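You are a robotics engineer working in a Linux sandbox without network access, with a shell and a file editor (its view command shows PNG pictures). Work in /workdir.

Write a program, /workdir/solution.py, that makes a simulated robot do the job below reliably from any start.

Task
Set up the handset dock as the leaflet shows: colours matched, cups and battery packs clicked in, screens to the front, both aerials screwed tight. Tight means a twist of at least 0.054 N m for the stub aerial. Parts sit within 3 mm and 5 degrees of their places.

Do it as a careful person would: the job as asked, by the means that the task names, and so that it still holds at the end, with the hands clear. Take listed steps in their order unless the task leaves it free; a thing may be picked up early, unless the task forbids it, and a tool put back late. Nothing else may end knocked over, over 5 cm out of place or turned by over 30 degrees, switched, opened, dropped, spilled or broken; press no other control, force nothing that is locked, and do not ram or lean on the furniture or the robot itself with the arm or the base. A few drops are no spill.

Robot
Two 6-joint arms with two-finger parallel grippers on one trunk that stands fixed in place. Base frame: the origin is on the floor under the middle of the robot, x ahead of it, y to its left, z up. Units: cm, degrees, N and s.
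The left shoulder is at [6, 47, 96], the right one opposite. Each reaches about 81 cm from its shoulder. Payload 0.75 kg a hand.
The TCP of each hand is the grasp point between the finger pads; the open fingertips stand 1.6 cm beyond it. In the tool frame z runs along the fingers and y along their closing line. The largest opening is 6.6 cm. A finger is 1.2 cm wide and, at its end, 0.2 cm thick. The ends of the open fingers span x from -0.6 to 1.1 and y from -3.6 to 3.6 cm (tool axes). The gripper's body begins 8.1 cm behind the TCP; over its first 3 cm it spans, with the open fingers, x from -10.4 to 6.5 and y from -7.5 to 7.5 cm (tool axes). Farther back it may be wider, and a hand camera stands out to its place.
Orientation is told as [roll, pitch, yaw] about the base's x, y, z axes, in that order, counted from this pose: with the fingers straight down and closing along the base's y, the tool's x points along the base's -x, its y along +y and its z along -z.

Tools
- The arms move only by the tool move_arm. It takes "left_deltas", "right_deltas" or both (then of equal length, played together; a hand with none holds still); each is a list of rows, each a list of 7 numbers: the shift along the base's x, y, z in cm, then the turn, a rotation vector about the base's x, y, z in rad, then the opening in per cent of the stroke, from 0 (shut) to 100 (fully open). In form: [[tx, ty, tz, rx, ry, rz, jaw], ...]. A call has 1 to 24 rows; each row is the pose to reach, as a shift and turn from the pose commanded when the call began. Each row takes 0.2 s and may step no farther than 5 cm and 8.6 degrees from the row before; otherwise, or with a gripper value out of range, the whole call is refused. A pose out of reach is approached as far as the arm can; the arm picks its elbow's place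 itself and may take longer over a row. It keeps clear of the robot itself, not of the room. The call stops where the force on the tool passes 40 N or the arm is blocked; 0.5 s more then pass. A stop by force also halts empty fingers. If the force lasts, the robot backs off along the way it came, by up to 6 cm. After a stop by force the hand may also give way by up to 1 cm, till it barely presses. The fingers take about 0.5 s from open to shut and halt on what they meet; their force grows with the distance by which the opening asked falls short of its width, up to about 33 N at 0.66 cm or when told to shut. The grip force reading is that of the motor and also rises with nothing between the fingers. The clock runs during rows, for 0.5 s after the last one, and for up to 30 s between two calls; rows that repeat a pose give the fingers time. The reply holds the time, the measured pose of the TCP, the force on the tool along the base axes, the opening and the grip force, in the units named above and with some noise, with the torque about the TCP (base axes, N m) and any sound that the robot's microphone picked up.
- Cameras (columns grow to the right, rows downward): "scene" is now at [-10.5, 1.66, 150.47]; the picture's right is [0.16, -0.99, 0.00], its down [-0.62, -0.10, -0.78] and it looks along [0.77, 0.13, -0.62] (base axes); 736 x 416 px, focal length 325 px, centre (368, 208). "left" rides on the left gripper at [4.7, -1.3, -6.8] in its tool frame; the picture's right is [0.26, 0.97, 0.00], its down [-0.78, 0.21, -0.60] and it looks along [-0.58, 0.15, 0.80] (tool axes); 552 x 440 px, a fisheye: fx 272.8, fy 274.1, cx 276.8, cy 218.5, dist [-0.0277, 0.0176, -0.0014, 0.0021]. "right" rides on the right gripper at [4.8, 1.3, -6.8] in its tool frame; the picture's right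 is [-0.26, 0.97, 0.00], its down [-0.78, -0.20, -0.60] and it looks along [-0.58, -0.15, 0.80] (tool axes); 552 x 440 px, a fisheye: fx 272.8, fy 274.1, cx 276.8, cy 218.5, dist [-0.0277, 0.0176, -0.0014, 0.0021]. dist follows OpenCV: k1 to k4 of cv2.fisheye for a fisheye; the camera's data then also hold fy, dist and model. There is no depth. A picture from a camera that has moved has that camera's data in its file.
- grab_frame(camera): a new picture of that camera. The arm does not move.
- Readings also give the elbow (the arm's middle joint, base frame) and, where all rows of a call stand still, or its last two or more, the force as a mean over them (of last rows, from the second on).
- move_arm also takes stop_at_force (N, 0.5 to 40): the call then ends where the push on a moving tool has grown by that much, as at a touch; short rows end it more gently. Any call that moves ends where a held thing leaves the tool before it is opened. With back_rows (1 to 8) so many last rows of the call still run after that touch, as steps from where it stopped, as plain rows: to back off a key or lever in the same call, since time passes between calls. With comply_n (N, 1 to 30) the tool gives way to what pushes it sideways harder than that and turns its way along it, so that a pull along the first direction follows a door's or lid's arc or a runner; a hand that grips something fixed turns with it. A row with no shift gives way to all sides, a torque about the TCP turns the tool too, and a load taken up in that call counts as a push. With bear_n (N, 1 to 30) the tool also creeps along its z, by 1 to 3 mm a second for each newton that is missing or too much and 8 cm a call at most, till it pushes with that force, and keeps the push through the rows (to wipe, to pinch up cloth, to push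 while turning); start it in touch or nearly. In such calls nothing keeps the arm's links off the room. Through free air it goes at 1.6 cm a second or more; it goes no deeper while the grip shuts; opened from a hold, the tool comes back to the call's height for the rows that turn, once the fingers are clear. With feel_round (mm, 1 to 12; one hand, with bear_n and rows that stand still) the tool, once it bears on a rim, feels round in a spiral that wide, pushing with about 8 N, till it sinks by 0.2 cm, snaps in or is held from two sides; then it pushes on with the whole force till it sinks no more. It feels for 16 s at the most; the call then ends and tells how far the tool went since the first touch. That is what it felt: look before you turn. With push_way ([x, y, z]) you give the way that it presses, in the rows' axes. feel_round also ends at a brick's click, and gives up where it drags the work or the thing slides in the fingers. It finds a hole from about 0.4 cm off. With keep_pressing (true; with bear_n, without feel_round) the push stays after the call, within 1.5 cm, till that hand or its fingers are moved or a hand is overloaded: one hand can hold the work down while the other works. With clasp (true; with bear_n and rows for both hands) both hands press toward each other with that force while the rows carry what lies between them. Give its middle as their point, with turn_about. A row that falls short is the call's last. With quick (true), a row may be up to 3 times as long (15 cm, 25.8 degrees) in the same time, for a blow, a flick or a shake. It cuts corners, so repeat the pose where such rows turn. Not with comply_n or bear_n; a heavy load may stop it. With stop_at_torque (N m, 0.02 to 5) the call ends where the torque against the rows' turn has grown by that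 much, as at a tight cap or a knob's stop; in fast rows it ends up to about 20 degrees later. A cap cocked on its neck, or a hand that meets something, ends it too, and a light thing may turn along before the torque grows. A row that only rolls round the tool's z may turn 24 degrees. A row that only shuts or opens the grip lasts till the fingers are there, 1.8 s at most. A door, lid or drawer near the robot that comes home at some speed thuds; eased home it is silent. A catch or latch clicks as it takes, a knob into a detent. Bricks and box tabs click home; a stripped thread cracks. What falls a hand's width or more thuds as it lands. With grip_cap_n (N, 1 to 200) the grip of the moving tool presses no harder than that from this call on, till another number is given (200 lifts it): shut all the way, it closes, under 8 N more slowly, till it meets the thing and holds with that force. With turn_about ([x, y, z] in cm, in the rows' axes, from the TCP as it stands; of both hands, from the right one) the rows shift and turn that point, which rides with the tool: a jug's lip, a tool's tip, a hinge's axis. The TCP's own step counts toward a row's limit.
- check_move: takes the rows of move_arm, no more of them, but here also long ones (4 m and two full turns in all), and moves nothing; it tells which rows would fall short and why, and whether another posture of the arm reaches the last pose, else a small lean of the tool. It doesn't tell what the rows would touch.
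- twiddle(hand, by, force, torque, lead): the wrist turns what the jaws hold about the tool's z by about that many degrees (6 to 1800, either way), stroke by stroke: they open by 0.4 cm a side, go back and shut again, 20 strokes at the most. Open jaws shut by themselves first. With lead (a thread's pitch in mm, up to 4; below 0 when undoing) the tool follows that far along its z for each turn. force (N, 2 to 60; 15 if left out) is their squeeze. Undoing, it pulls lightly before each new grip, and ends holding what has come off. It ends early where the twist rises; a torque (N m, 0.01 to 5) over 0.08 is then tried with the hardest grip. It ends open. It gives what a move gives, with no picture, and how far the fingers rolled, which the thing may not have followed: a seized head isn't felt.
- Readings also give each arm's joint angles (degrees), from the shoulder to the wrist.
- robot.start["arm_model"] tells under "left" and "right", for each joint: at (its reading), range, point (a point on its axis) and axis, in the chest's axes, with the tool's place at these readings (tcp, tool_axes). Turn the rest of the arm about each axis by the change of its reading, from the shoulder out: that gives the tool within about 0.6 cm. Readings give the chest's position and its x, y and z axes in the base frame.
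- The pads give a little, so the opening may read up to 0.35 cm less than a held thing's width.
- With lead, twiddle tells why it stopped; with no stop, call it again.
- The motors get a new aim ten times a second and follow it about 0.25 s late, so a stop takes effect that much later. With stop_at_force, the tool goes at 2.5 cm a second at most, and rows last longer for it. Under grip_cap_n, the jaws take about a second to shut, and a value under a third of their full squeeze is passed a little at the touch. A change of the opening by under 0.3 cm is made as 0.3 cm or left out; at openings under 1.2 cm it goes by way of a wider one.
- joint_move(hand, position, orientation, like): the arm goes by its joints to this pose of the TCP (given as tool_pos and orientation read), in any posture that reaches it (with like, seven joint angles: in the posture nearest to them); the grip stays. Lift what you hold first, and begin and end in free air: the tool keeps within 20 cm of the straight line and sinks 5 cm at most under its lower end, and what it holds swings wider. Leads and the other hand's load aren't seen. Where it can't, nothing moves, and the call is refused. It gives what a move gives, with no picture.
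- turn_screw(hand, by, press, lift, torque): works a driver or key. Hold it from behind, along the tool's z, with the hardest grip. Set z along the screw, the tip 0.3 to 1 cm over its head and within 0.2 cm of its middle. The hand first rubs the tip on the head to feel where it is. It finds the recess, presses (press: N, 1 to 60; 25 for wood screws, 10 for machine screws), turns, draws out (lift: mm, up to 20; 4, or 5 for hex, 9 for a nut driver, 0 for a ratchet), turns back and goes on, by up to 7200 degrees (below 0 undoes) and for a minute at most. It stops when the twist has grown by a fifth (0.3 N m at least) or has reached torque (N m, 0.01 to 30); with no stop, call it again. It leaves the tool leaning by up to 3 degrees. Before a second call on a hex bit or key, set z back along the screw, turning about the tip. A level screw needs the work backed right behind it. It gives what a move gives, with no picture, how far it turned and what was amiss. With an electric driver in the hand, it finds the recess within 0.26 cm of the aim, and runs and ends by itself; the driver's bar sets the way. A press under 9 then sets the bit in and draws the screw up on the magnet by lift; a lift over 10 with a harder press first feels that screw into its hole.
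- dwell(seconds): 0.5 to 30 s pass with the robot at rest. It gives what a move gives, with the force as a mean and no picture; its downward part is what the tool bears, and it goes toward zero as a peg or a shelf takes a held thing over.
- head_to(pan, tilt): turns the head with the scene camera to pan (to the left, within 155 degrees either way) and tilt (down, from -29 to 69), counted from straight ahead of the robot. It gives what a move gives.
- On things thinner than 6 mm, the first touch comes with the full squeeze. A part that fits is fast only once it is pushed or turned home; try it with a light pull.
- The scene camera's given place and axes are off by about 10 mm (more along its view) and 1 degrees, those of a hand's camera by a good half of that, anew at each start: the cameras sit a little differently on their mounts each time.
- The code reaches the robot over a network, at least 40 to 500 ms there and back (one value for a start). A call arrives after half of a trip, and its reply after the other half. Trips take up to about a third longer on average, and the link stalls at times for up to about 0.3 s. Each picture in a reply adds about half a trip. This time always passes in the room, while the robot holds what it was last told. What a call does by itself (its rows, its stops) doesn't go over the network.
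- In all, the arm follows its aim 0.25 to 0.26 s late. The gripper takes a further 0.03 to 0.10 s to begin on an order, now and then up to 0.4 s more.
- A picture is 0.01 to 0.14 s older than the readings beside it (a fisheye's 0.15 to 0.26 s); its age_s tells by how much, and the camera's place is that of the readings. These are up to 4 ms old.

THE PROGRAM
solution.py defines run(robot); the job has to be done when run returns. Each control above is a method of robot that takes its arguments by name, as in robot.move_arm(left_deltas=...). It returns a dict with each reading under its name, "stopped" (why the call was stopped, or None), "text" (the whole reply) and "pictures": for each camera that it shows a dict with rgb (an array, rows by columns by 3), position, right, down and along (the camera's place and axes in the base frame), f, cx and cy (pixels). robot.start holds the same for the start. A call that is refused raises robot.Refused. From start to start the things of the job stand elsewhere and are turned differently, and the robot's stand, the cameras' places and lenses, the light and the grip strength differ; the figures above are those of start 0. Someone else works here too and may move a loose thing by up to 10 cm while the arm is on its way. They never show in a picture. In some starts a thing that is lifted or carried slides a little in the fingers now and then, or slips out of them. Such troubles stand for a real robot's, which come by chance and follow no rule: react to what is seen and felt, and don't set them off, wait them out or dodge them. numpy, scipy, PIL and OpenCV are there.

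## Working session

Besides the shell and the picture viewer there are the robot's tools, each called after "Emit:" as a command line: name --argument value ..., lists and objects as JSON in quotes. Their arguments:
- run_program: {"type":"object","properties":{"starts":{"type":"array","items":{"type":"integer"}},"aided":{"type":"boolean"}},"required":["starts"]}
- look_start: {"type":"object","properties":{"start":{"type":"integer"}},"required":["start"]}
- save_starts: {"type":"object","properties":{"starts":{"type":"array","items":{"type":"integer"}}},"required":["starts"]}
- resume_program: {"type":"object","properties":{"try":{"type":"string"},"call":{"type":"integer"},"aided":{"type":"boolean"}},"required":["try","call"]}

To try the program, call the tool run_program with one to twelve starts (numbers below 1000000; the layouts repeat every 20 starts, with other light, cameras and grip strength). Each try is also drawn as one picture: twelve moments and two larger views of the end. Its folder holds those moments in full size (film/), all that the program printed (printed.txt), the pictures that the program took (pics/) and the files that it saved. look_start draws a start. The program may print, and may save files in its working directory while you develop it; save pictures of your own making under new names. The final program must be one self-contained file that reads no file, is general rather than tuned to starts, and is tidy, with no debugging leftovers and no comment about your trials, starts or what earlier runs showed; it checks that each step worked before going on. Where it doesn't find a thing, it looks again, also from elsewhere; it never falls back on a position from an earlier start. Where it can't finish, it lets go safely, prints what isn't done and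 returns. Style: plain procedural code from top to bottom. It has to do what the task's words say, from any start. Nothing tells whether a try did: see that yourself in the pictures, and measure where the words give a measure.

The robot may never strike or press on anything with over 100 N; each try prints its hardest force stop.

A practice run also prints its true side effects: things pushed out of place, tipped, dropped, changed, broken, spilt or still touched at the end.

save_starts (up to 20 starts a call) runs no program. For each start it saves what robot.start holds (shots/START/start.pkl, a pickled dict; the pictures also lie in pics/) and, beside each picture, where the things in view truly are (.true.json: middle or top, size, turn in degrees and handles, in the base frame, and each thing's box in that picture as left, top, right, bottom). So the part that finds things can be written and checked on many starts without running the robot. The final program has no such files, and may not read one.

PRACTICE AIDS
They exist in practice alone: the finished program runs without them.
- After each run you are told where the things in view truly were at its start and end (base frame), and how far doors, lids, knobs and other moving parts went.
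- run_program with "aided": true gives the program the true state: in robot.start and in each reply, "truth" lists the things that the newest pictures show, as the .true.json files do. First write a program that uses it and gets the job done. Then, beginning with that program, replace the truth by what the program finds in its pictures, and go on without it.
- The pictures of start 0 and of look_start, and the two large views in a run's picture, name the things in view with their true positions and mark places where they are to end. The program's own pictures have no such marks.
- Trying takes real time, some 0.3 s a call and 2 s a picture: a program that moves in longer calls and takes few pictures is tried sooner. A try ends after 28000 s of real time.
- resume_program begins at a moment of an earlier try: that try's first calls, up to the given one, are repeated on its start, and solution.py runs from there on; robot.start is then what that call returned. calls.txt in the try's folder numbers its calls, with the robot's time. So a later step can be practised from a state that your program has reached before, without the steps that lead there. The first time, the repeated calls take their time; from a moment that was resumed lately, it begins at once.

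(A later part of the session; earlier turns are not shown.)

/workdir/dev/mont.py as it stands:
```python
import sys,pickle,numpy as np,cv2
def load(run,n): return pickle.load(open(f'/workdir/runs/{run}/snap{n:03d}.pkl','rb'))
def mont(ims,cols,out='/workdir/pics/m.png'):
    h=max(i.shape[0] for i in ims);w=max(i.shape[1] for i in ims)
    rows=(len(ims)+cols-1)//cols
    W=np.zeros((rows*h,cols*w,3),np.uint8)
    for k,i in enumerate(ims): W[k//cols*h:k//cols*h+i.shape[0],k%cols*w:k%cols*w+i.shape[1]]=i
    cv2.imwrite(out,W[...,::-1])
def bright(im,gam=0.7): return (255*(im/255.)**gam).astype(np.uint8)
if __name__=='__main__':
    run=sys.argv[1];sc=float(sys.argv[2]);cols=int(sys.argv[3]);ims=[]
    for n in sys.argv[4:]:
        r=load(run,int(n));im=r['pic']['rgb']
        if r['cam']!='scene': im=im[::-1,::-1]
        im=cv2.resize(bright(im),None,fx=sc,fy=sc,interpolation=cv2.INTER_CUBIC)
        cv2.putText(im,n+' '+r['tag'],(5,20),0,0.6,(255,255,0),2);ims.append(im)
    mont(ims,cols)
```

```bash
cd /workdir && cat src/e_a_plan.py src/e_b_handle.py
```

```text
# ---------------------------------------------------------------- planning grasps

# For each kind: closing axis, width, the point between the pads, how far the fingertips reach past it, and a cost.
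GRIPS = dict(
    handset=[(Y, 5.2, (0, 0, z), 0.7, 0.06 * abs(z - 6.5)) for z in (3, 5, 7, 9, 11)],
    cup=[(X, 3.8, (0, y, 2.2), 0.6, 0.3 * abs(y)) for y in (-1.5, 0, 1.5)] + [(X, 3.8, (0, 0, 2.1), 0.1, 0.7)]
    + [(Z, 4.2, (0, y, 2.1), 0.5, 0.7) for y in (-2.85, 2.85)] + [(Y, 6.2, (0, 0, 2.1), 0.6, 1.5)],
    pack=[(Y, 4.2, (1.55, 0, z), 0.65, 0.3 * abs(z)) for z in (-1.5, 0, 1.5)]
    + [(Y, 4.2, (1.15, 0, z), 0.15, 1.0) for z in (-1.5, 1.5)],
    stylus=[(Y, 0.98, (0, 0, 9.0), 0.7, 0.1), (Y, 0.74, (0, 0, 6.8), 0.7, 0.03), (Y, 0.74, (0, 0, 5), 0.7, 0), (Y, 0.74, (0, 0, 6), 0.1, 0.7)],
    aerial=[(Y, 1.08, (0, 0, z), 0.7, 0.04 * abs(z - 6)) for z in (7.6, 6)] + [(Y, 1.08, (0, 0, 5.5), 0.2, 0.7)])

STROKE_JAW = 2.4


def grasps_of(thing):
    """Tool poses in the thing's axes, with the widths, the openings to come with, and the costs."""
    poses, widths, costs = [], [], []
    for closing, width, point, past, cost in GRIPS[thing["kind"]]:
        for side in (closing, -closing):
            along = np.roll(closing, 1)
            axes = turn(closing, np.arange(0, 360, 15)) @ frame(np.c_[np.cross(side, along), side, along])
            poses += list(shift(*point) @ axes @ shift(-PAD[0], 0, past - FINGER[0, 0]))
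            widths, costs = widths + [width] * len(axes), costs + [cost] * len(axes)
    poses, widths = np.array(poses), np.array(widths)
    jaws = np.minimum(widths + 2.4, WIDEST)
    own = hand_room(where(thing) @ poses, jaws, [other for other in placed() if other is thing or rides_on(other, thing["name"])])
    keep = own > 0.25
    return dict(pose=poses[keep], width=widths[keep], jaw=jaws[keep], cost=(costs + (1 - own) ** 2)[keep])


def spins_of(thing):
    """The turns that leave the thing looking the same."""
    return turn(Z, np.arange(0, 360, 15 if thing["is_rod"] else 360))


def hover_height(thing, poses, tools):
    """How far above these tool poses the fingertips, and the thing in them, are clear of what they work on."""
    top = apply(poses, corners(thing))[..., 2].max(-1)
    return np.maximum(top - apply(tools, FINGER[0, 0] * Z)[..., 2] + 1.5, 4.5)


def rate(hand, thing, tools, jaws, heights):
    """What it costs the hand to work on the thing at these tool poses and come from so far above them."""
    cost = np.full(len(tools), np.inf)
    index = np.flatnonzero(tools[:, 2, 2] < 0.2)
    cost[index] = strain(joints_for(hand, tools[index])) + 0.15 * (1 + tools[index, 2, 2])
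    index = np.flatnonzero(np.isfinite(cost))
    cost[index] += 0.3 * strain(joints_for(hand, lifted(tools[index], heights[index])), 26)
    index = np.flatnonzero(np.isfinite(cost))
    others = [other for other in placed() if other is not thing and not rides_on(other, thing["name"])]
    for some in np.array_split(index, 1 + len(index) // 3000):
        space = hand_room(tools[some], jaws[some], others)
        cost[some] += np.where(space > 0.2, 2 * (1 - space) ** 2, np.inf)
    return cost


def rate_grasps(hand, thing, poses, grasps):
    """For each pose of the thing and each grasp, the least cost, and the pose spun so as to have it."""
    spun = poses[:, None, None] @ spins_of(thing)[:, None]
    tools = spun @ grasps["pose"]
    shape = tools.shape[:3]
    cost = rate(hand, thing, tools.reshape(-1, 4, 4), np.broadcast_to(grasps["jaw"], shape).ravel(),
                hover_height(thing, spun, tools).ravel()).reshape(shape)
    return cost.min(1), spun[np.arange(len(poses))[:, None], cost.argmin(1), 0]


def free_arcs(hand, aerial, pose, grasps):
    """For each grasp, the widest arc through which the hand can turn the aerial: its anticlockwise end and its width (degrees)."""
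    tools = pose @ turn(Z, np.arange(0, 360, 5))[:, None] @ grasps["pose"]
    count = tools.size // 16
    free = rate(hand, aerial, tools.reshape(-1, 4, 4), np.full(count, STROKE_JAW), np.full(count, 4.5)).reshape(72, -1) < 1.6
    runs = np.zeros((144, free.shape[1]), int)
    for k, row in enumerate([*free, *free]):
        runs[k] = row * (runs[k - 1] + 1)
    return 5 * runs.argmax(0), 5 * np.clip(runs.max(0) - 1, 0, 24)


def view_cost(hand, grasps):
    """What it costs to aim a rod's end, which the hand's camera has to see past the fingertips."""
    end, tips = (point - ARM[hand]["mount"][:3, 3] for point in (inv(grasps["pose"])[:, :3, 3], FINGER[0, 0] * Z))
    clear = np.degrees(np.arctan2(end[:, 0], end[:, 2]) - np.arctan2(tips[0], tips[2]))
    return np.where(clear < 9, 5, 0.012 * np.abs(clear - 22))


def free_stations(thing):
    """Poses in which the thing could be set down on the board for a new grasp, and their costs."""
    spheres = fill(thing["middle"] - thing["half"], thing["middle"] + thing["half"], min(thing["half"].min(), 1.3))
    blocks = blocks_of(other for other in placed()
                       if other["kind"] != "ground" and other is not thing and not rides_on(other, thing["name"]))
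    poses, costs = [], []
    for up, cost in RESTS[thing["kind"]]:
        if cost is not None:
            yaws = [0] if thing["is_rod"] and up is Z else np.arange(0, 360, 30)
            some = resting(thing, up, grid([-12.5, 0], np.arange(-36, 37, 6.0), yaws))
            keep = (ground_height(apply(some, corners(thing)) * 1.02) == 0).all(1)
            keep &= room(apply(some, spheres[:, :3]), spheres[:, 3], np.full(len(spheres), 2.2), blocks) >= 1
            poses += list(some[keep])
            costs += [cost] * keep.sum()
    return np.array(poses).reshape(-1, 4, 4), np.array(costs)


def plan(thing, goal):
    """The first move on the cheapest way to bring the thing to the goal, setting it down for new grasps if need be.

    Returns the hand, the grasp, the poses to take it from and to, and whether that is the goal; None if there is no way.
    """
    grasps = grasps_of(thing)
    poses, rest_costs = np.array([where(thing), goal]), np.zeros(2)
    for with_stations in (False, True):
        if with_stations:
            poses, rest_costs = (np.concatenate(pair) for pair in zip((poses, rest_costs), free_stations(thing)))
        costs, spun = (np.stack(column, 1) for column in zip(*[rate_grasps(hand, thing, poses, grasps) for hand in HANDS]))
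        costs = costs + grasps["cost"] / 2
        for pose in thing["failed"]:
            costs[:2] += 0.6 * (norm((grasps["pose"] - pose).reshape(-1, 16)) < 0.5)
        costs[1] = 1.5 * costs[1] + 0.8 * grasps["cost"] + 0.4 * (1 + (goal @ grasps["pose"])[:, 2, 2])
        for side, hand in enumerate(HANDS if thing["is_rod"] else ()):
            costs[1, side] += view_cost(hand, grasps)
            if thing["kind"] == "aerial":
                end, width = free_arcs(hand, thing, goal, grasps)
                costs[1, side] += 90 / (width + 1)
                spun[1, side] = goal @ turn(Z, end - 0.2 * width)
        to_go = np.full(len(poses), np.inf)
        to_go[1] = 0
        for _ in range(3 * with_stations):
            onward = (costs + to_go[:, None, None]).min(0)
            to_go[2:] = (costs[2:] + onward).min((1, 2)) + 1.5 + rest_costs[2:]
        total = costs[0] + costs + (to_go + 0.01 * norm(poses[:, :3, 3] - poses[0, :3, 3]))[:, None, None]
        if total.min() < 2:
            break
    if not np.isfinite(total.min()):
        return None
    stop, side, k = np.unravel_index(total.argmin(), total.shape)
    grasp = {key: value[k] for key, value in grasps.items()}
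    dev_note("plan", thing["name"], HANDS[side], "total", total.min(), "pick", costs[0, side, k], "place", costs[stop, side, k], "to", apply(poses[stop], thing["middle"]), poses[stop][2, :3], "grasp", apply(grasp["pose"], PAD), "dir", (spun[0, side, k] @ grasp["pose"])[:3, 2], (spun[stop, side, k] @ grasp["pose"])[:3, 2], np.degrees(joints_for(HANDS[side], spun[stop, side, k] @ grasp["pose"])).round())  # DEV
    return HANDS[side], grasp, spun[0, side, k], spun[stop, side, k], stop == 1


def plan_pinch(handset):
    """The hand, its pose in the handset's axes and the height to come from, to pinch the handset with its pack; or None."""
    roll, pitch, flip, y, z = grid(np.arange(-60, 61, 5), np.arange(-20, 21, 2.5), [-90, 90], [-0.8, 0, 0.8], [0, 0.8, 1.6]).T
    poses = frame(place=np.c_[np.full(len(y), 0.55), y, BAY_MIDDLE + z]) @ turn(X, roll) @ turn(Y, pitch) @ turn(Z, flip)
    poses = poses @ frame(STRAIGHT_DOWN) @ shift(*-PAD)
    tools, jaws = where(handset) @ poses, np.full(len(poses), WIDEST)
    own, heights = hand_room(tools, jaws, [handset] + riders(handset)), hover_height(handset, where(handset), tools)
    costs = (pitch / 10) ** 2 + 0.4 * (y ** 2 + z ** 2) + np.where(own > 0.25, (1 - own) ** 2, np.inf)
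    for pose in handset["failed"]:
        costs += 1.0 * (norm(apply(poses, PAD) - apply(pose, PAD)) < 0.5)
    costs = costs + [rate(hand, handset, tools, jaws, heights) for hand in HANDS]
    side, k = np.unravel_index(costs.argmin(), costs.shape)
    dev_note("pinch", handset["name"], HANDS[side], costs.min(), poses[k][:3, 2], apply(poses[k], PAD), np.degrees(joints_for(HANDS[side], tools[k])).round())  # DEV
    return (HANDS[side], poses[k], heights[k]) if np.isfinite(costs.min()) else None


# ---------------------------------------------------------------- handling parts

def forget(thing):
    if is_placed(thing):
        thing["last_seen"] = where(thing)
    thing.update(on=None, at=None)
    dev_note("FORGET", thing["name"])  # DEV


def find(thing):
    """Looks for a thing from several sides, first where it was last seen and then all over the table."""
    forget(thing)
    near = np.zeros(2) if thing["last_seen"] is None else apply(thing["last_seen"], thing["middle"])[:2]
    pictures, margin = [], 0
    for _ in range(4):
        if margin < 0.25:
            pictures += look_at(np.r_[near, 2], HANDS, (22, 32), pictures)
            margin = search(thing, pictures, near - 14, near + 14) if len(pictures) > 1 else 0
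            near = centre(thing)[:2] if margin else near
    for _ in range(2):
        if not margin:
            for x, y in grid([-12, 8], [-36, -18, 0, 18, 36]):
                pictures += look_at(np.array([x, y, 2.0]), HANDS, (26, 36), pictures[-1:])
            margin = search(thing, pictures) or search(thing, pictures, (-23, -55), (30, 55))
    dev_note("FOUND", thing["name"], margin, margin and centre(thing), margin and where(thing)[2, :3])  # DEV
    for rider in riders(thing) if margin else ():
        before = rider["at"]
        fit(sorted(pictures, key=lambda picture: norm(picture["pose"][:3, 3] - centre(thing)))[:4], [(rider, leeway(0.2, 2))], 4)
        rider["at"] = before
        if centre(rider)[2] < ground_height(centre(rider)) or (rider["shown"] > 40 and not is_confirmed(rider)):
            forget(rider)
    return margin > 0


def holds(hand, thing):
    return thing["on"] == hand and opening(hand) > min(0.8 * thing["half"].min(), 0.3)


def inspect(hand, thing, beside=()):
    """Sees how the thing lies in the fingers, and where these others lie. Tells whether all are about as expected."""
    if not holds(hand, thing):
        return False
    picture = look(hand)
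    if track(hand, picture, thing, leeway([0.25, 0.08, 0.25], [1.5, 4, 1.5], tool(hand)[:3, :3]), 3.5) is False:
        return False
    for other in beside:
        is_fixture = other["kind"] == "fixture"
        if track(hand, picture, other, DOCK_LEEWAY if is_fixture else SLIDING) is False and not is_fixture:
            forget(other)
            return False
    return True


def pick(hand, thing, grasp):
    """Takes the thing with this grasp and lifts it. Tells whether the hand then holds it."""
    planned = where(thing) @ grasp["pose"]
    height = hover_height(thing, where(thing), planned)
    park(other_hand(hand))
    if not travel(hand, joints_for(hand, lifted(planned, height)), grasp["jaw"]):
        return False
    for is_down in (False, True):
        if track(hand, look(hand), thing, rest_leeway(thing, where(thing)), 1 if is_down else 3) is False:
            thing["failed"].append(grasp["pose"])
            forget(thing)
            break
        target = min(where(thing) @ spins_of(thing) @ grasp["pose"], key=lambda pose: norm(between(planned, pose)[3:]))
        error = between(planned, target, PAD)
        if norm(error[:3]) > (0.6 if is_down else 1.0) or norm(error[3:]) > 0.2:
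            break
        planned = target
        if not is_down and not descend(hand, lifted(target, 0.1), 0.2):
            thing["failed"].append(grasp["pose"])
            break
        if is_down:
            settle(hand, target, 0.13, 5, upright=0.7)
            grip(hand, 0, grip_cap_n=200)
            if abs(opening(hand) + 0.1 - grasp["width"]) > 0.35:
                thing["failed"].append(grasp["pose"])
                grip(hand, grasp["jaw"])
                break
            error, across = between(target, tool(hand), PAD), tool(hand)[:3, 1]
            error = np.r_[across * (error[:3] @ across), error[3:] - across * (error[3:] @ across)]
            attach(thing, hand, moved(target @ inv(grasp["pose"]), error, apply(target, PAD)))
            rise(hand, height)
            return True
    dev_note("NOPICK", thing["name"], opening(hand))  # DEV
    rise(hand, planned[2, 3] + height - tool(hand)[2, 3])
    return False


def carry(hand, thing, pose):
    """Brings the held thing over this pose. Tells whether it got there with it."""
    target = pose @ inv(thing["at"])
    height = hover_height(thing, pose, target)
    for share in (1, 1, 0.85, 0.7):
        joints = joints_for(hand, lifted(target, share * height))
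        if holds(hand, thing) and np.isfinite(strain(joints, 20)) and travel(hand, joints):
            return holds(hand, thing)
    return False


def let_go(hand, thing, jaw, onto=None):
    """Eases the hand, opens it and draws it up."""
    nudge(hand, tool(hand), push=np.zeros(3))
    height = hover_height(thing, where(thing), tool(hand))
    attach(thing, onto)
    grip(hand, jaw)
    rise(hand, height)


def put_down(hand, thing, pose, jaw):
    """Sets the held thing, which hangs over this pose, down in it."""
    target = pose @ inv(thing["at"])
    descend(hand, lifted(target, 0.3), 0.25)
    settle(hand, lifted(target, 0.4), 0.2, 3, apply(inv(target), apply(pose, thing["middle"]) * [1, 1, 0]))
    for depth in (0, 0.15, 0.4, 0.7):
        before = tool(hand)[2, 3] - target[2, 3]
        nudge(hand, lifted(target, -depth), push=np.zeros(3))
        dev_part("down", hand, thing, pose)  # DEV
        after = tool(hand)[2, 3] - target[2, 3]
        if after < -0.1 or (depth > 0 and before - 0.03 < after < 0.3):
            break
    was_held = holds(hand, thing)
    let_go(hand, thing, jaw)
    set_pose(thing, shift(*(centre(thing) - apply(pose, thing["middle"])) * [1, 1, 0]) @ pose)
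    if not was_held:
        forget(thing)


def set_aside(hand, thing, jaw):
    """Frees the hand: sets the thing down on the board if it is still held, and else notes that it is lost."""
    dev_note("ASIDE", thing["name"], opening(hand))  # DEV
    if holds(hand, thing):
        poses, costs = free_stations(thing)
        grasp = dict(pose=inv(thing["at"])[None], jaw=np.array([jaw]))
        rated, spun = rate_grasps(hand, thing, poses, grasp)
        costs = costs + rated[:, 0] + 0.2 * norm((spun[:, 0] - where(thing))[:, :3, :3].reshape(-1, 9))
        if np.isfinite(costs).any() and carry(hand, thing, spun[costs.argmin(), 0]):
            inspect(hand, thing)
            put_down(hand, thing, spun[costs.argmin(), 0], jaw)
            return
    forget(thing)
    grip(hand, WIDEST)


def give_up(hand, thing, grasp):
    """Sets the thing aside, so that it can be taken in another way."""
    thing["failed"].append(grasp["pose"])
    set_aside(hand, thing, grasp["jaw"])


def has_stayed(hand, thing, seat, weights, within):
    """Looks, from elsewhere too if need be, whether the thing that was let go is within so many cm of its seat."""
    carrier, pictures, seen = THINGS[thing["on"]], [look(hand)], None
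    for attempt in range(3):
        if attempt:
            pictures += look_at(centre(thing), [hand], unlike=pictures)
        set_pose(thing, seat())
        track(hand, pictures[-1], carrier, DOCK_LEEWAY if carrier["kind"] == "fixture" else SLIDING)
        if track(hand, pictures[-1], thing, weights):
            seen = where(thing)
            dev_part("LEFT", hand, thing, seat())  # DEV
            if (np.abs(apply(inv(seat()) @ seen, corners(thing)) - corners(thing)) < within).all():
                set_pose(thing, seat())
                return True
    if seen is None:
        forget(thing)
    else:
        attach(thing, None, seen)
    return False


def fetch(thing, goal_of, beside):
    """Brings a loose thing over its goal. Returns the hand that holds it there and the grasp, or None."""
    for _ in range(12):
        if not all(is_placed(other) or find(other) for other in [thing, *beside]):
            return None
        goal = goal_of()
        move = None if goal is None else plan(thing, goal)
        if move is None:
            return None
        hand, grasp, start, stop, is_goal = move
        set_pose(thing, start)
        if not pick(hand, thing, grasp):
            continue
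        if not carry(hand, thing, stop) or not inspect(hand, thing, beside if is_goal else ()):
            set_aside(hand, thing, grasp["jaw"])
        elif is_goal:
            return hand, grasp, stop
        else:
            put_down(hand, thing, stop, grasp["jaw"])
    return None
```

```bash
cd /workdir && cat src/e_bb_seat.py src/e_c_job.py; cat dev/mk.sh dev/l.sh dev/ed.py; mkdir -p keep/src_ctx7 && cp src/*.py keep/src_ctx7/
```

```text
# ---------------------------------------------------------------- seating parts

HOPS = [np.zeros(3)] * 2 + [apply(turn(Z, 140 * k), (0.2 + 0.02 * k) * X) for k in range(12)]     # where to aim, try by try


def socket_error(thing, goal, socket, point=(0, 0, 0)):
    """How far the thing is from its goal, in the socket's axes: the shift at a point of the socket, and the turn."""
    return between(np.eye(4), inv(socket) @ where(thing) @ inv(goal) @ socket, point)


def corners_to_try(hand, socket):
    """The socket's corners, first the one that is nearest to the arm's shoulder."""
    return np.sign(apply(inv(socket), ARM[hand]["base"][:3, 3])[:2]) * np.array([(1, 1), (-1, -1), (1, -1), (-1, 1)])


def slip_in(hand, thing, seat, half, depth, corner, beside, firmly, overshoot):
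    """Brings a box-shaped plug into its socket: one corner dips in, slides into the socket's corner, and the rest follows.

    seat() gives the thing's goal and the socket: the middle of its floor, with z up. Tells whether the plug went in.
    """
    outward = np.r_[corner, 0]
    tip = outward * np.r_[half, 0]

    def aim(lean, inset, height):
        goal, socket = seat()
        step = np.r_[height * Z - inset * outward, np.cross(Z, outward / np.r_[half, 1]) * 0.15 * lean]
        return socket @ moved(np.eye(4), step, tip) @ inv(socket) @ goal @ inv(thing["at"])

    def push(lean, inset, height, down, aside):
        socket = seat()[1]
        nudge(hand, aim(lean, inset, height), socket[:3, :3] @ (aside * outward - down * Z), apply(socket, tip), rest=1)
        dev_seat(f"push {lean} {inset} {height:.2f} {down} {aside}", hand, thing, seat, tip)  # DEV

    descend(hand, aim(1, 0.35, depth + 0.7), 0.2)
    if not inspect(hand, thing, beside):
        return False
    point = apply(inv(aim(1, 0.35, depth)) @ seat()[1], tip + depth * Z)
    settle(hand, aim(1, 0.35, depth + 0.3), 0.15, 6, point)
    dev_seat("hover", hand, thing, seat, tip)  # DEV
    for height, down in ((depth - 0.05, 0), (depth - 0.3, 0), (depth - 0.35, 2.5)):
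        push(1, 0.35, height, down, 0)
    for aside in firmly * np.array([0.3, 0.6, 1]):
        push(1, 0, depth - 0.45, 3, aside)
        if (socket_error(thing, *seat(), tip)[:2] * corner).max() > overshoot:
            return False
    for lean in (0.5, 0):
        push(lean, 0, depth - 0.5, 3.5, 0.75 * firmly)
    push(0, 0, depth - 0.68, 4, 0)
    return socket_error(thing, *seat())[2] < depth - 0.2


def press_home(hand, thing, seat):
    """Presses the held thing straight down, harder and harder, till it clicks."""
    clicks, righting = LINK["clicks"], np.zeros(6)
    for force in range(7, 32, 4):
        goal, socket = seat()
        target = goal @ inv(thing["at"])
        went = nudge(hand, moved(target, righting, socket[:3, 3]), -force * Z, socket[:3, 3], rest=2)
        dev_seat(f"press {force}", hand, thing, seat)  # DEV
        if LINK["clicks"] > clicks or not went:
            break
        righting[3:] += 0.7 * between(tool(hand), target)[3:]
    return LINK["clicks"] > clicks


def lower_into(hand, thing, seat, depth, beside, aside=np.zeros(3)):
    """Lowers the held thing straight into a socket that is so deep. Tells whether it went down to the floor."""
    def aim(height):
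        goal, socket = seat()
        return socket @ shift(*(height * Z + aside)) @ inv(socket) @ goal @ inv(thing["at"])

    descend(hand, aim(depth + 0.6), 0.2)
    if not inspect(hand, thing, beside):
        return False
    foot = apply(inv(aim(0)), seat()[1][:3, 3])
    settle(hand, aim(depth + 0.35), 0.1, 6, foot, 0.3)
    dev_seat("hover", hand, thing, seat)  # DEV
    for height in np.linspace(depth - 0.55, 0, 2 + int(depth / 1.2)):
        for force in (0, 2, 4)[:2 if thing["is_rod"] and height > depth - 1 else 3]:
            nudge(hand, aim(height), -force * Z, apply(tool(hand), foot))
            dev_seat(f"lower {height:.2f} {force}", hand, thing, seat)  # DEV
            if socket_error(thing, *seat())[2] < height + 0.35:
                break
        else:
            return False
    nudge(hand, aim(0), -4 * Z, apply(tool(hand), foot), rest=1)
    dev_seat("floor", hand, thing, seat)  # DEV
    return True


def set_on_stud(hand, aerial, seat, aside):
    """Lowers the held aerial on to its stud. Tells whether it has dropped into the thread."""
    def aim(height):
        return shift(*(height * Z + aside)) @ seat()[0] @ inv(aerial["at"])

    descend(hand, aim(1.3), 0.2)
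    if not inspect(hand, aerial, [THINGS["dock"]]):
        return False
    settle(hand, aim(1.1), 0.1, 6, aerial["at"][:3, 3], 0.3)
    dev_seat("hover", hand, aerial, seat)  # DEV
    for force in (0, 1.5, 1.5):
        nudge(hand, aim(0.35), -force * Z, seat()[1][:3, 3])
    dev_seat("land", hand, aerial, seat)  # DEV
    if not inspect(hand, aerial, [THINGS["dock"]]):
        return False
    error = socket_error(aerial, *seat())
    dev_seat("ON", hand, aerial, seat)  # DEV
    return 0.2 < error[2] < 0.6 and norm(error[:2]) < 0.35


def screw_down(hand, aerial, seat):
    """Turns the held aerial, stroke by stroke, till its twist has stopped three strokes running. Tells whether it did."""
    held_at, home, height = inv(aerial["at"]), seat()[1][:3, 3], socket_error(aerial, *seat())[2]
    start, width = (value[0] for value in free_arcs(hand, aerial, seat()[0], dict(pose=held_at[None])))
    start = (start + 180) % 360 - 180
    dev_note("arc", start, width)  # DEV

    def angle():
        return np.degrees(between(seat()[0] @ held_at, tool(hand))[5])

    def arc(last, drift=np.zeros(3)):
        shares = np.linspace(0, 1, 2 + int(abs(last - angle()) / 7))
        turns = turn(Z, angle() + shares * (last - angle()))
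        return frame(place=np.outer(shares, drift)) @ lifted(seat()[0], height) @ turns @ held_at

    stops, misses, turned = 0, 0, 0
    attach(aerial, "dock")
    while stops < 3 and misses < 2 and turned < 3000:
        grip(hand, 0, grip_cap_n=14 + 3 * stops)
        before, drift = angle(), np.clip(home - seat()[1][:3, 3], -0.25, 0.25) * [1, 1, 0]
        sweep(hand, arc(start - width, drift), -1.5 * Z, stop_at_torque=0.06 + 0.01 * stops)
        stops = stops + 1 if "torque" in (LINK["reading"]["stopped"] or "") else 0
        turned += max(before - angle(), 20)
        misses = misses + 1 if opening(hand) < 0.5 else 0
        dev_note("stroke", before, angle(), turned, stops, LINK["reading"][hand + "_moment"], opening(hand))  # DEV
        grip(hand, STROKE_JAW)
        picture = look(hand)
        track(hand, picture, THINGS["dock"], DOCK_LEEWAY)
        set_pose(aerial, lifted(seat()[0], max(height - turned / 3600, 0)))
        track(hand, picture, aerial, leeway([0.1, 0.1, 0.3], [2, 2, 0.1]))
        gap = socket_error(aerial, *seat())[2]
        dev_seat("free", hand, aerial, seat)  # DEV
        stops *= gap < 0.25
        if stops < 3:
            sweep(hand, arc(start), rest=1)
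            settle(hand, arc(start)[-1], 0.2, 2)
    rise(hand, hover_height(aerial, where(aerial), tool(hand)))
    set_pose(aerial, seat()[0])
    if misses:
        forget(aerial)
    return stops == 3 and not misses


# ---------------------------------------------------------------- the steps

def cup_seat(colour):
    return where(THINGS["dock"]) @ shift(0, BAYS[colour], DOCK_TOP - POCKET_DEPTH)


def handset_seat(colour):
    return cup_seat(colour) @ shift(0, 0, CUP_FLOOR)


def pack_seat(handset, proud=PACK_PROUD):
    """Where the pack lies in the handset; before it is clicked in, it stands proud."""
    return where(handset) @ shift(BAY_FLOOR + proud, 0, BAY_MIDDLE)


def stylus_seat(colour):
    return where(THINGS["dock"]) @ shift(-3.6, BAYS[colour] - 5, DOCK_TOP - HOLE_DEPTH)


def aerial_seat(side):
    return where(THINGS["dock"]) @ shift(*STUDS[side], DOCK_TOP + NUT_HEIGHT)


def fit_cup(colour):
    """Clicks the cup into its pocket."""
    cup, dock = THINGS[colour + " cup"], THINGS["dock"]

    def seat():
        return cup_seat(colour), cup_seat(colour)
    held = fetch(cup, lambda: cup_seat(colour), [dock])
    if held is None:
        return False
    hand, grasp, _ = held
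    clicks = LINK["clicks"]
    for corner in corners_to_try(hand, seat()[1]):
        dev_note("ATTEMPT", cup["name"], hand, corner)  # DEV
        if slip_in(hand, cup, seat, np.array([1.9, 3.1]), POCKET_DEPTH, corner, [dock], 2.6, 0.6) and LINK["clicks"] == clicks:
            press_home(hand, cup, seat)
        if LINK["clicks"] > clicks:
            let_go(hand, cup, grasp["jaw"], "dock")
            set_pose(cup, cup_seat(colour))
            return True
        rise(hand, 3)
    give_up(hand, cup, grasp)
    return False


def lies_open(handset):
    return where(handset)[2, 0] > 0.9


def lay_flat(handset):
    """Lays the handset on its face at a free spot of the board."""
    poses = free_stations(handset)[0]
    poses = poses[poses[:, 2, 0] > 0.9]
    if not len(poses):
        return False
    middles = apply(poses, handset["middle"])
    goal = poses[(np.abs(np.abs(middles[:, 1]) - 27) + 0.3 * norm(middles - centre(handset))
                  + 3 * norm(poses[:, :3, 1] - where(handset)[:3, 1])).argmin()]
    held = fetch(handset, lambda: goal, [])
    if held is not None:
        put_down(held[0], handset, goal, held[1]["jaw"])
    return is_placed(handset) and lies_open(handset)


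def lay_pack(handset):
    """Lays a pack loosely into the handset's bay, which no hand can reach well enough once the handset stands."""
    pack = min((pack for pack in of_kind("pack") if pack["on"] is None),
               key=lambda pack: 10 * len(pack["failed"]) + (norm(centre(pack) - centre(handset)) if is_placed(pack) else 200))
    if not is_placed(pack) and not find(pack):
        return False
    if not (lies_open(handset) and plan(pack, pack_seat(handset))) and not lay_flat(handset):
        return False

    def seat():
        return pack_seat(handset, 0), pack_seat(handset, 0) @ turn(Y, 90)
    held = fetch(pack, lambda: pack_seat(handset) if lies_open(handset) else None, [handset])
    if held is None:
        return False
    hand, grasp, _ = held
    for corner in corners_to_try(hand, seat()[1]):
        dev_note("ATTEMPT", pack["name"], hand, corner)  # DEV
        if slip_in(hand, pack, seat, np.array([3.02, 1.8]), 1.3 - BAY_FLOOR, corner, [handset], 1.0, 1.2):
            let_go(hand, pack, grasp["jaw"], handset["name"])
            return has_stayed(hand, pack, lambda: pack_seat(handset), leeway(0.2, 3), [0.6, 0.35, 0.35])
        rise(hand, 3)
        if not is_placed(handset):
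            break
    give_up(hand, pack, grasp)
    return False


def fit_handset(colour):
    """Stands the handset, with a pack lying in it, in its cup."""
    handset, dock = THINGS[colour + " handset"], THINGS["dock"]
    if not is_placed(handset) and not find(handset):
        return False
    if not riders(handset) and not lay_pack(handset):
        return False

    def seat():
        return handset_seat(colour), handset_seat(colour)
    held = fetch(handset, lambda: handset_seat(colour) if riders(handset) else None, [dock])
    if held is None:
        return False
    hand, grasp, _ = held
    for aside in HOPS[1:5]:
        dev_note("ATTEMPT", handset["name"], hand, aside)  # DEV
        if lower_into(hand, handset, seat, CUP_HEIGHT - CUP_FLOOR, [dock], aside):
            let_go(hand, handset, grasp["jaw"], "dock")
            return has_stayed(hand, handset, lambda: handset_seat(colour), leeway([0.2, 0.15, 0.2], [1, 2, 2]), [1.2, 0.8, 0.6])
        rise(hand, handset_seat(colour)[2, 3] + 5 - where(handset)[2, 3])
    give_up(hand, handset, grasp)
    return False


def click_pack(colour):
    """Pinches the standing handset from front and back till its pack clicks in."""
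    handset = THINGS[colour + " handset"]
    if handset["on"] != "dock" and not persist(fit_handset, colour):
        return False
    pinch = plan_pinch(handset)
    if pinch is None:
        return False
    hand, pose, height = pinch
    park(other_hand(hand))
    if not travel(hand, joints_for(hand, lifted(where(handset) @ pose, height)), WIDEST):
        return False
    picture = look(hand)
    track(hand, picture, THINGS["dock"], DOCK_LEEWAY)
    track(hand, picture, handset, leeway([0.2, 0.15, 0.05], [1, 2, 2]))
    target, thickness = where(handset) @ pose, WIDEST
    if descend(hand, target, 0.25):
        settle(hand, target, 0.2, 4)
        grip(hand, 4.6)
        grip(hand, 0, grip_cap_n=10)
        grip(hand, 0, grip_cap_n=200)
        thickness = opening(hand)
        dev_note("PINCH", thickness, between(target, tool(hand), PAD))  # DEV
        grip(hand, WIDEST)
    rise(hand, height)
    set_pose(handset, handset_seat(colour))
    if thickness > 3.65:
        handset["failed"].append(pose)
    elif thickness < 3:
        forget(riders(handset)[0])
        attach(handset, None)
    else:
        set_pose(riders(handset)[0], pack_seat(handset, 0))
    return 3 <= thickness <= 3.65


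def fit_stylus(colour):
    """Stands the stylus in its hole."""
    stylus, dock = THINGS[colour + " stylus"], THINGS["dock"]
    held = fetch(stylus, lambda: stylus_seat(colour), [dock])
    if held is None:
        return False
    hand, grasp, stop = held
    spin = turn(Z, np.degrees(between(stylus_seat(colour), stop)[5]))

    def seat():
        return stylus_seat(colour) @ spin, stylus_seat(colour)
    for aside in HOPS:
        dev_note("ATTEMPT", stylus["name"], hand, aside)  # DEV
        if lower_into(hand, stylus, seat, HOLE_DEPTH, [dock], aside) or socket_error(stylus, *seat())[2] < 1.2:
            let_go(hand, stylus, grasp["jaw"], "dock")
            return has_stayed(hand, stylus, lambda: seat()[0], leeway([0.3, 0.3, 0.4], [3, 3, 0.1]), [1.3, 1.3, 0.6])
        rise(hand, 0.8)
        if not holds(hand, stylus):
            break
    give_up(hand, stylus, grasp)
    return False


def fit_aerial(side):
    """Sets an aerial on the stud and screws it tight."""
    dock = THINGS["dock"]
    if any(aerial["on"] == "dock" and norm(centre(aerial) - aerial_seat(side)[:3, 3]) < 8 for aerial in of_kind("aerial")):
        return False
    aerial = min((aerial for aerial in of_kind("aerial") if aerial["on"] is None),
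                 key=lambda aerial: norm(centre(aerial) - aerial_seat(side)[:3, 3]) if is_placed(aerial) else 200)
    held = fetch(aerial, lambda: aerial_seat(side), [dock])
    if held is None:
        return False
    hand, grasp, stop = held
    spin = turn(Z, np.degrees(between(aerial_seat(side), stop)[5]))

    def seat():
        return aerial_seat(side) @ spin, aerial_seat(side)
    for aside in HOPS:
        dev_note("ATTEMPT", aerial["name"], hand, aside)  # DEV
        if set_on_stud(hand, aerial, seat, aside):
            return screw_down(hand, aerial, seat)
        rise(hand, 0.8)
        if not holds(hand, aerial):
            break
    give_up(hand, aerial, grasp)
    return False


# ---------------------------------------------------------------- the job

def wake(robot):
    LINK.update(robot=robot, reading=robot.start, clicks=0)
    add_kit()
    dev_wrap(robot)  # DEV
    for hand in HANDS:
        ARM[hand] = dict(base=SHOULDER[hand], offset=np.zeros(6), mount=MOUNT[hand], aim=sensed(hand), astray=True,
                         bias=np.zeros(6), jaw=WIDEST)
        if hand not in robot.start["pictures"]: continue  # DEV
        ARM[hand]["given_mount"] = inv(tool(hand)) @ given_pose(robot.start["pictures"][hand])


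def survey():
    """Finds the dock, calibrates the arms on it and looks for all parts. Tells whether work can begin."""
    for hand in HANDS:
        set_aim(hand, PARKED)
    dock = find_dock()
    if dock is None:
        return False
    for hand in HANDS:
        ARM[hand]["base"] = ARM[hand]["stand"] = inv(dock) @ SHOULDER[hand]
    pictures = []
    for hand, side in zip(HANDS, (1, -1)):
        if not calibrate(hand):
            return False
        for x, y in ((-10, 16), (2, 24), (2, 35), (-9, 32)):
            pictures += look_at(np.array([x, side * y, 2.0]), [hand], (27, 34), pictures[-1:], steep=3)
        park(hand)
    kinds = ("handset", "cup", "stylus", "pack", "aerial")
    margins = [(thing, search(thing, pictures)) for kind in kinds for thing in of_kind(kind)]
    dev_note("survey", *[f"\n   {thing['name']} {margin:.2f} {is_placed(thing) and centre(thing)}" for thing, margin in margins])  # DEV
    LINK["working"] = True  # DEV
    return all(margin >= 0.1 or find(thing) for thing, margin in margins)


def persist(step, *arguments):
    """Tries a step till it is done, but not for ever."""
    return any(step(*arguments) for _ in range(5))


def run(robot):
    steps = [("finding the dock and its parts", survey)]
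    for kind, step in (("cup", fit_cup), ("handset", fit_handset), ("handset's pack", click_pack), ("stylus", fit_stylus)):
        steps += [(f"the {colour} {kind}", step, colour) for colour in ("green", "blue", "yellow")]
    steps += [(f"the {side} aerial", fit_aerial, side) for side in STUDS]
    wake(robot)
    dev_resume(robot, steps)  # DEV
    while steps and persist(*steps[0][1:]):
        dev_step(steps)  # DEV
        steps.pop(0)
    for hand in HANDS:
        park(hand)
    dev_end(steps)  # DEV
    print("Not done: " + ", ".join(step[0] for step in steps) if steps else "The dock is set up.")
# usage: mk.sh [job file] ; "final" strips the DEV lines
cd /workdir/src
if [ "$1" = final ]; then cat a_base.py b_shapes.py c_vision.py d_motion.py e_*.py | grep -v '# DEV$' > ../solution.py
else cat a_base.py dev.py b_shapes.py c_vision.py d_motion.py e_*.py $1 > ../solution.py; fi
cd ..; python3 -c "import solution" && wc -l solution.py
# usage: l.sh RUN_startS [from-pattern] [max lines] [exclude-pattern] ; shows the log after the survey
awk -v p="${2:-plan}" '$0~p{on=1} on' /workdir/runs/$1*/log.txt | grep -Ev "guess|${4:-zzz}" | sed -e 's/ cpu[0-9]*//; s/  */ /g; s/\[ /[/g; s/ \]/]/g; s/ cam \[.*//; s/-0\. /0. /g; s/\. / /g; s/\.\]/]/g' | cut -c1-210 | head -${3:-150}
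def sub(f,a,b):
    f='/workdir/src/'+f;s=open(f).read();assert s.count(a)==1,(f,a,s.count(a));open(f,'w').write(s.replace(a,b))
def redef(f,name,text):
    "replace a whole top-level function"
    import re
    f='/workdir/src/'+f;s=open(f).read();m=re.search(r'^def '+name+r'\(.*?(?=\n\n\n|\n\Z)',s,re.S|re.M);assert m,name
    open(f,'w').write(s[:m.start()]+text.strip('\n')+s[m.end():])
```

```bash
cd /workdir && cat dev/off.py dev/sup.py; ls runs/022_start21 | head -20; ls runs/022_start21/pics | head -8; ls runs | tail -8; df -h . | tail -1
```

```text
"""offline access to a run: from off import *; use(run); pic(n)"""
import sys,os,json,pickle,glob,types
sys.path.insert(0,'/workdir');os.makedirs('/tmp/off',exist_ok=True);os.chdir('/tmp/off')
import solution as S
from solution import *
from mont import mont
R={}
def stream(p):
    f=open(p,'rb');out=[]
    while True:
        try: out.append(pickle.load(f))
        except EOFError: return out
def use(run):
    d=glob.glob(f'/workdir/runs/{run}*' if '_' in run else f'/workdir/runs/*_start{run}');d=sorted(d)[-1]
    R.clear();R.update(d=d,states=dict(stream(d+'/states.pkl')))
    files=sorted((int(os.path.basename(f).split('_')[0]),f) for f in glob.glob(d+'/pics/*.png'));files=[f for f in files if f[0]>0]
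    ids=sorted(R['states']);R['files']=dict(zip(ids[::-1],files[::-1]));R['ids']=ids
    THINGS.clear();add_kit();open('log.txt','w')
    for f in('states.pkl','fits.pkl'): open(f,'w')
def setstate(s):
    ARM.update({h:dict(a) for h,a in s['ARM'].items()});LINK.update(s['link']);LINK['reading']=s['reading']
    for n,t in s['things'].items(): THINGS[n].update(t)
def state(n): setstate(R['states'][n])
def pic(n):
    state(n);f=R['files'][n][1];p=json.load(open(f[:-4]+'.json'));cam=f[:-4].split('_')[-1]
    p=p.get('camera',p) if isinstance(p.get('camera'),dict) else p
    p={k:(np.array(v) if isinstance(v,list) else v) for k,v in p.items()};p['rgb']=cv2.imread(f)[...,::-1]
    LINK['robot']=types.SimpleNamespace(grab_frame=lambda camera:{'pictures':{camera:p}})
    DEV['calls']=n-1
    return grab(cam) if cam=='scene' else look(cam)
def show(p,things=None,cam=None,sc=2,mask=True,crop=None):
    im=(255*(p['rgb']/255.)**0.7).astype(np.uint8)
    if mask:
        e=cv2.morphologyEx(p['hidden'],cv2.MORPH_GRADIENT,np.ones((2,2)))>0;im[e]=(0,255,255)
    im=cv2.resize(im,None,fx=sc,fy=sc,interpolation=cv2.INTER_CUBIC);sc_=present_scene();allp=[]
    for t in things if things is not None else [t for t in placed() if t['kind']!='ground']:
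        E=visible_edges(p,p['pose'] if cam is None else cam,sc_,t)
        if not len(E['points']): continue
        o,r,w=edge_response(p,E,3);met=(r*(np.abs(o)<.8)).max(1)>.4;allp.append(E['places'])
        for q,m,ww in zip(E['places'],met,w):
            x,y=np.round((q+.5)*sc-.5).astype(int);im[y:y+1+(sc>2),x:x+1+(sc>2)]=(255,255,255) if m else (255,0,0) if ww>.5 else (255,0,255)
    if crop and allp:
        c=((np.vstack(allp).min(0)+np.vstack(allp).max(0))/2*sc).astype(int);x0=int(np.clip(c[0]-crop//2,0,im.shape[1]-crop));y0=int(np.clip(c[1]-crop//2,0,im.shape[0]-crop));im=im[y0:y0+crop,x0:x0+crop]
    im=im[::-1,::-1].copy() if 'dist' in p else im
    cv2.putText(im,str(p['id']),(5,20),0,0.6,(255,255,0),2);return im
def fitrec(k):
    if 'fits' not in R: R['fits']={f['n']:f for f in stream(R['d']+'/fits.pkl')}
    f=R['fits'][k];ps=[]
    for (i,_),pose in f['pics']: p=pic(i);p['pose']=pose;ps.append(p)
    setstate(f['state']);n=len(f['names']);cams=[moved(p['pose'],s,p['pose'][:3,3]) for p,s in zip(ps,f['steps'][n:])]
    return f,ps,cams
def showfit(k,sc=2,crop=None,every=False):
    f,ps,cams=fitrec(k);return [show(p,None if every else [THINGS[n] for n in f['names']],c,sc,crop=crop) for p,c in zip(ps,cams)]
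if __name__=='__main__':
    use(sys.argv[1]);sc,cols,crop=float(sys.argv[2]),int(sys.argv[3]),int(sys.argv[4]);ims=[]
    for a in sys.argv[5:]: ims+=showfit(int(a[1:]),sc,crop) if a[0]=='f' else [show(pic(int(a)),sc=sc,crop=crop)]
    mont(ims,cols)
"""first-fit support against true error, by kind"""
import sys,re,glob,collections,numpy as np
G=collections.defaultdict(list);bad=[]
for f in sorted(glob.glob(f'/workdir/runs/{sys.argv[1]}*/log.txt')):
    L=open(f).read().split('\n');seen=collections.OrderedDict()
    for a,b in zip(L,L[1:]):
        m=re.match(r'\[(\d+) .* fit (\d+) \[(\d+)\] \| (.*?) (\d\.\d\d) (\d+) ',a)
        if m and 'TRUTH' in b:
            e=np.array(re.search(r'mine-true \[(.*?)\]',b)[1].split(),float)
            seen.setdefault((int(m[3]),m[4]),[]).append((float(m[5]),int(m[6]),np.linalg.norm(e),int(m[2])))
    for (n,name),v in seen.items():
        kind=[k for k in('dock','cup','handset','pack','stylus','aerial') if k in name][0];s,sh,e,k=v[0]
        if sh<=15: G[kind+' unseen'].append(s);continue
        G[kind+(' ok' if e<0.4 else ' off')].append(s)
        if kind not in('dock','aerial') and (e>=0.4 or s<0.55): bad.append(f"{f.split('/')[3][4:]} {n} f{k} {name} "+' '.join(f'{s:.2f}/{sh}/e{e:.1f}' for s,sh,e,_ in v))
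for k in sorted(G): print(k,len(G[k]),np.percentile(G[k],[0,2,10,25,50,75,100]).round(2))
if len(sys.argv)>2: print('\n'.join(bad))
calls.pkl
calls.txt
film
film.png
fits.pkl
log.txt
pics
printed.txt
solution.py
states.pkl
steps.pkl
000_left.json
000_left.png
000_right.json
000_right.png
000_scene.json
000_scene.png
005_scene.json
005_scene.png
020_start0
021_start2
022_start20
022_start21
022_start22
022_start25
022_start31
022_start33
/dev/vda        252G  2.7G   79G   4% /
```

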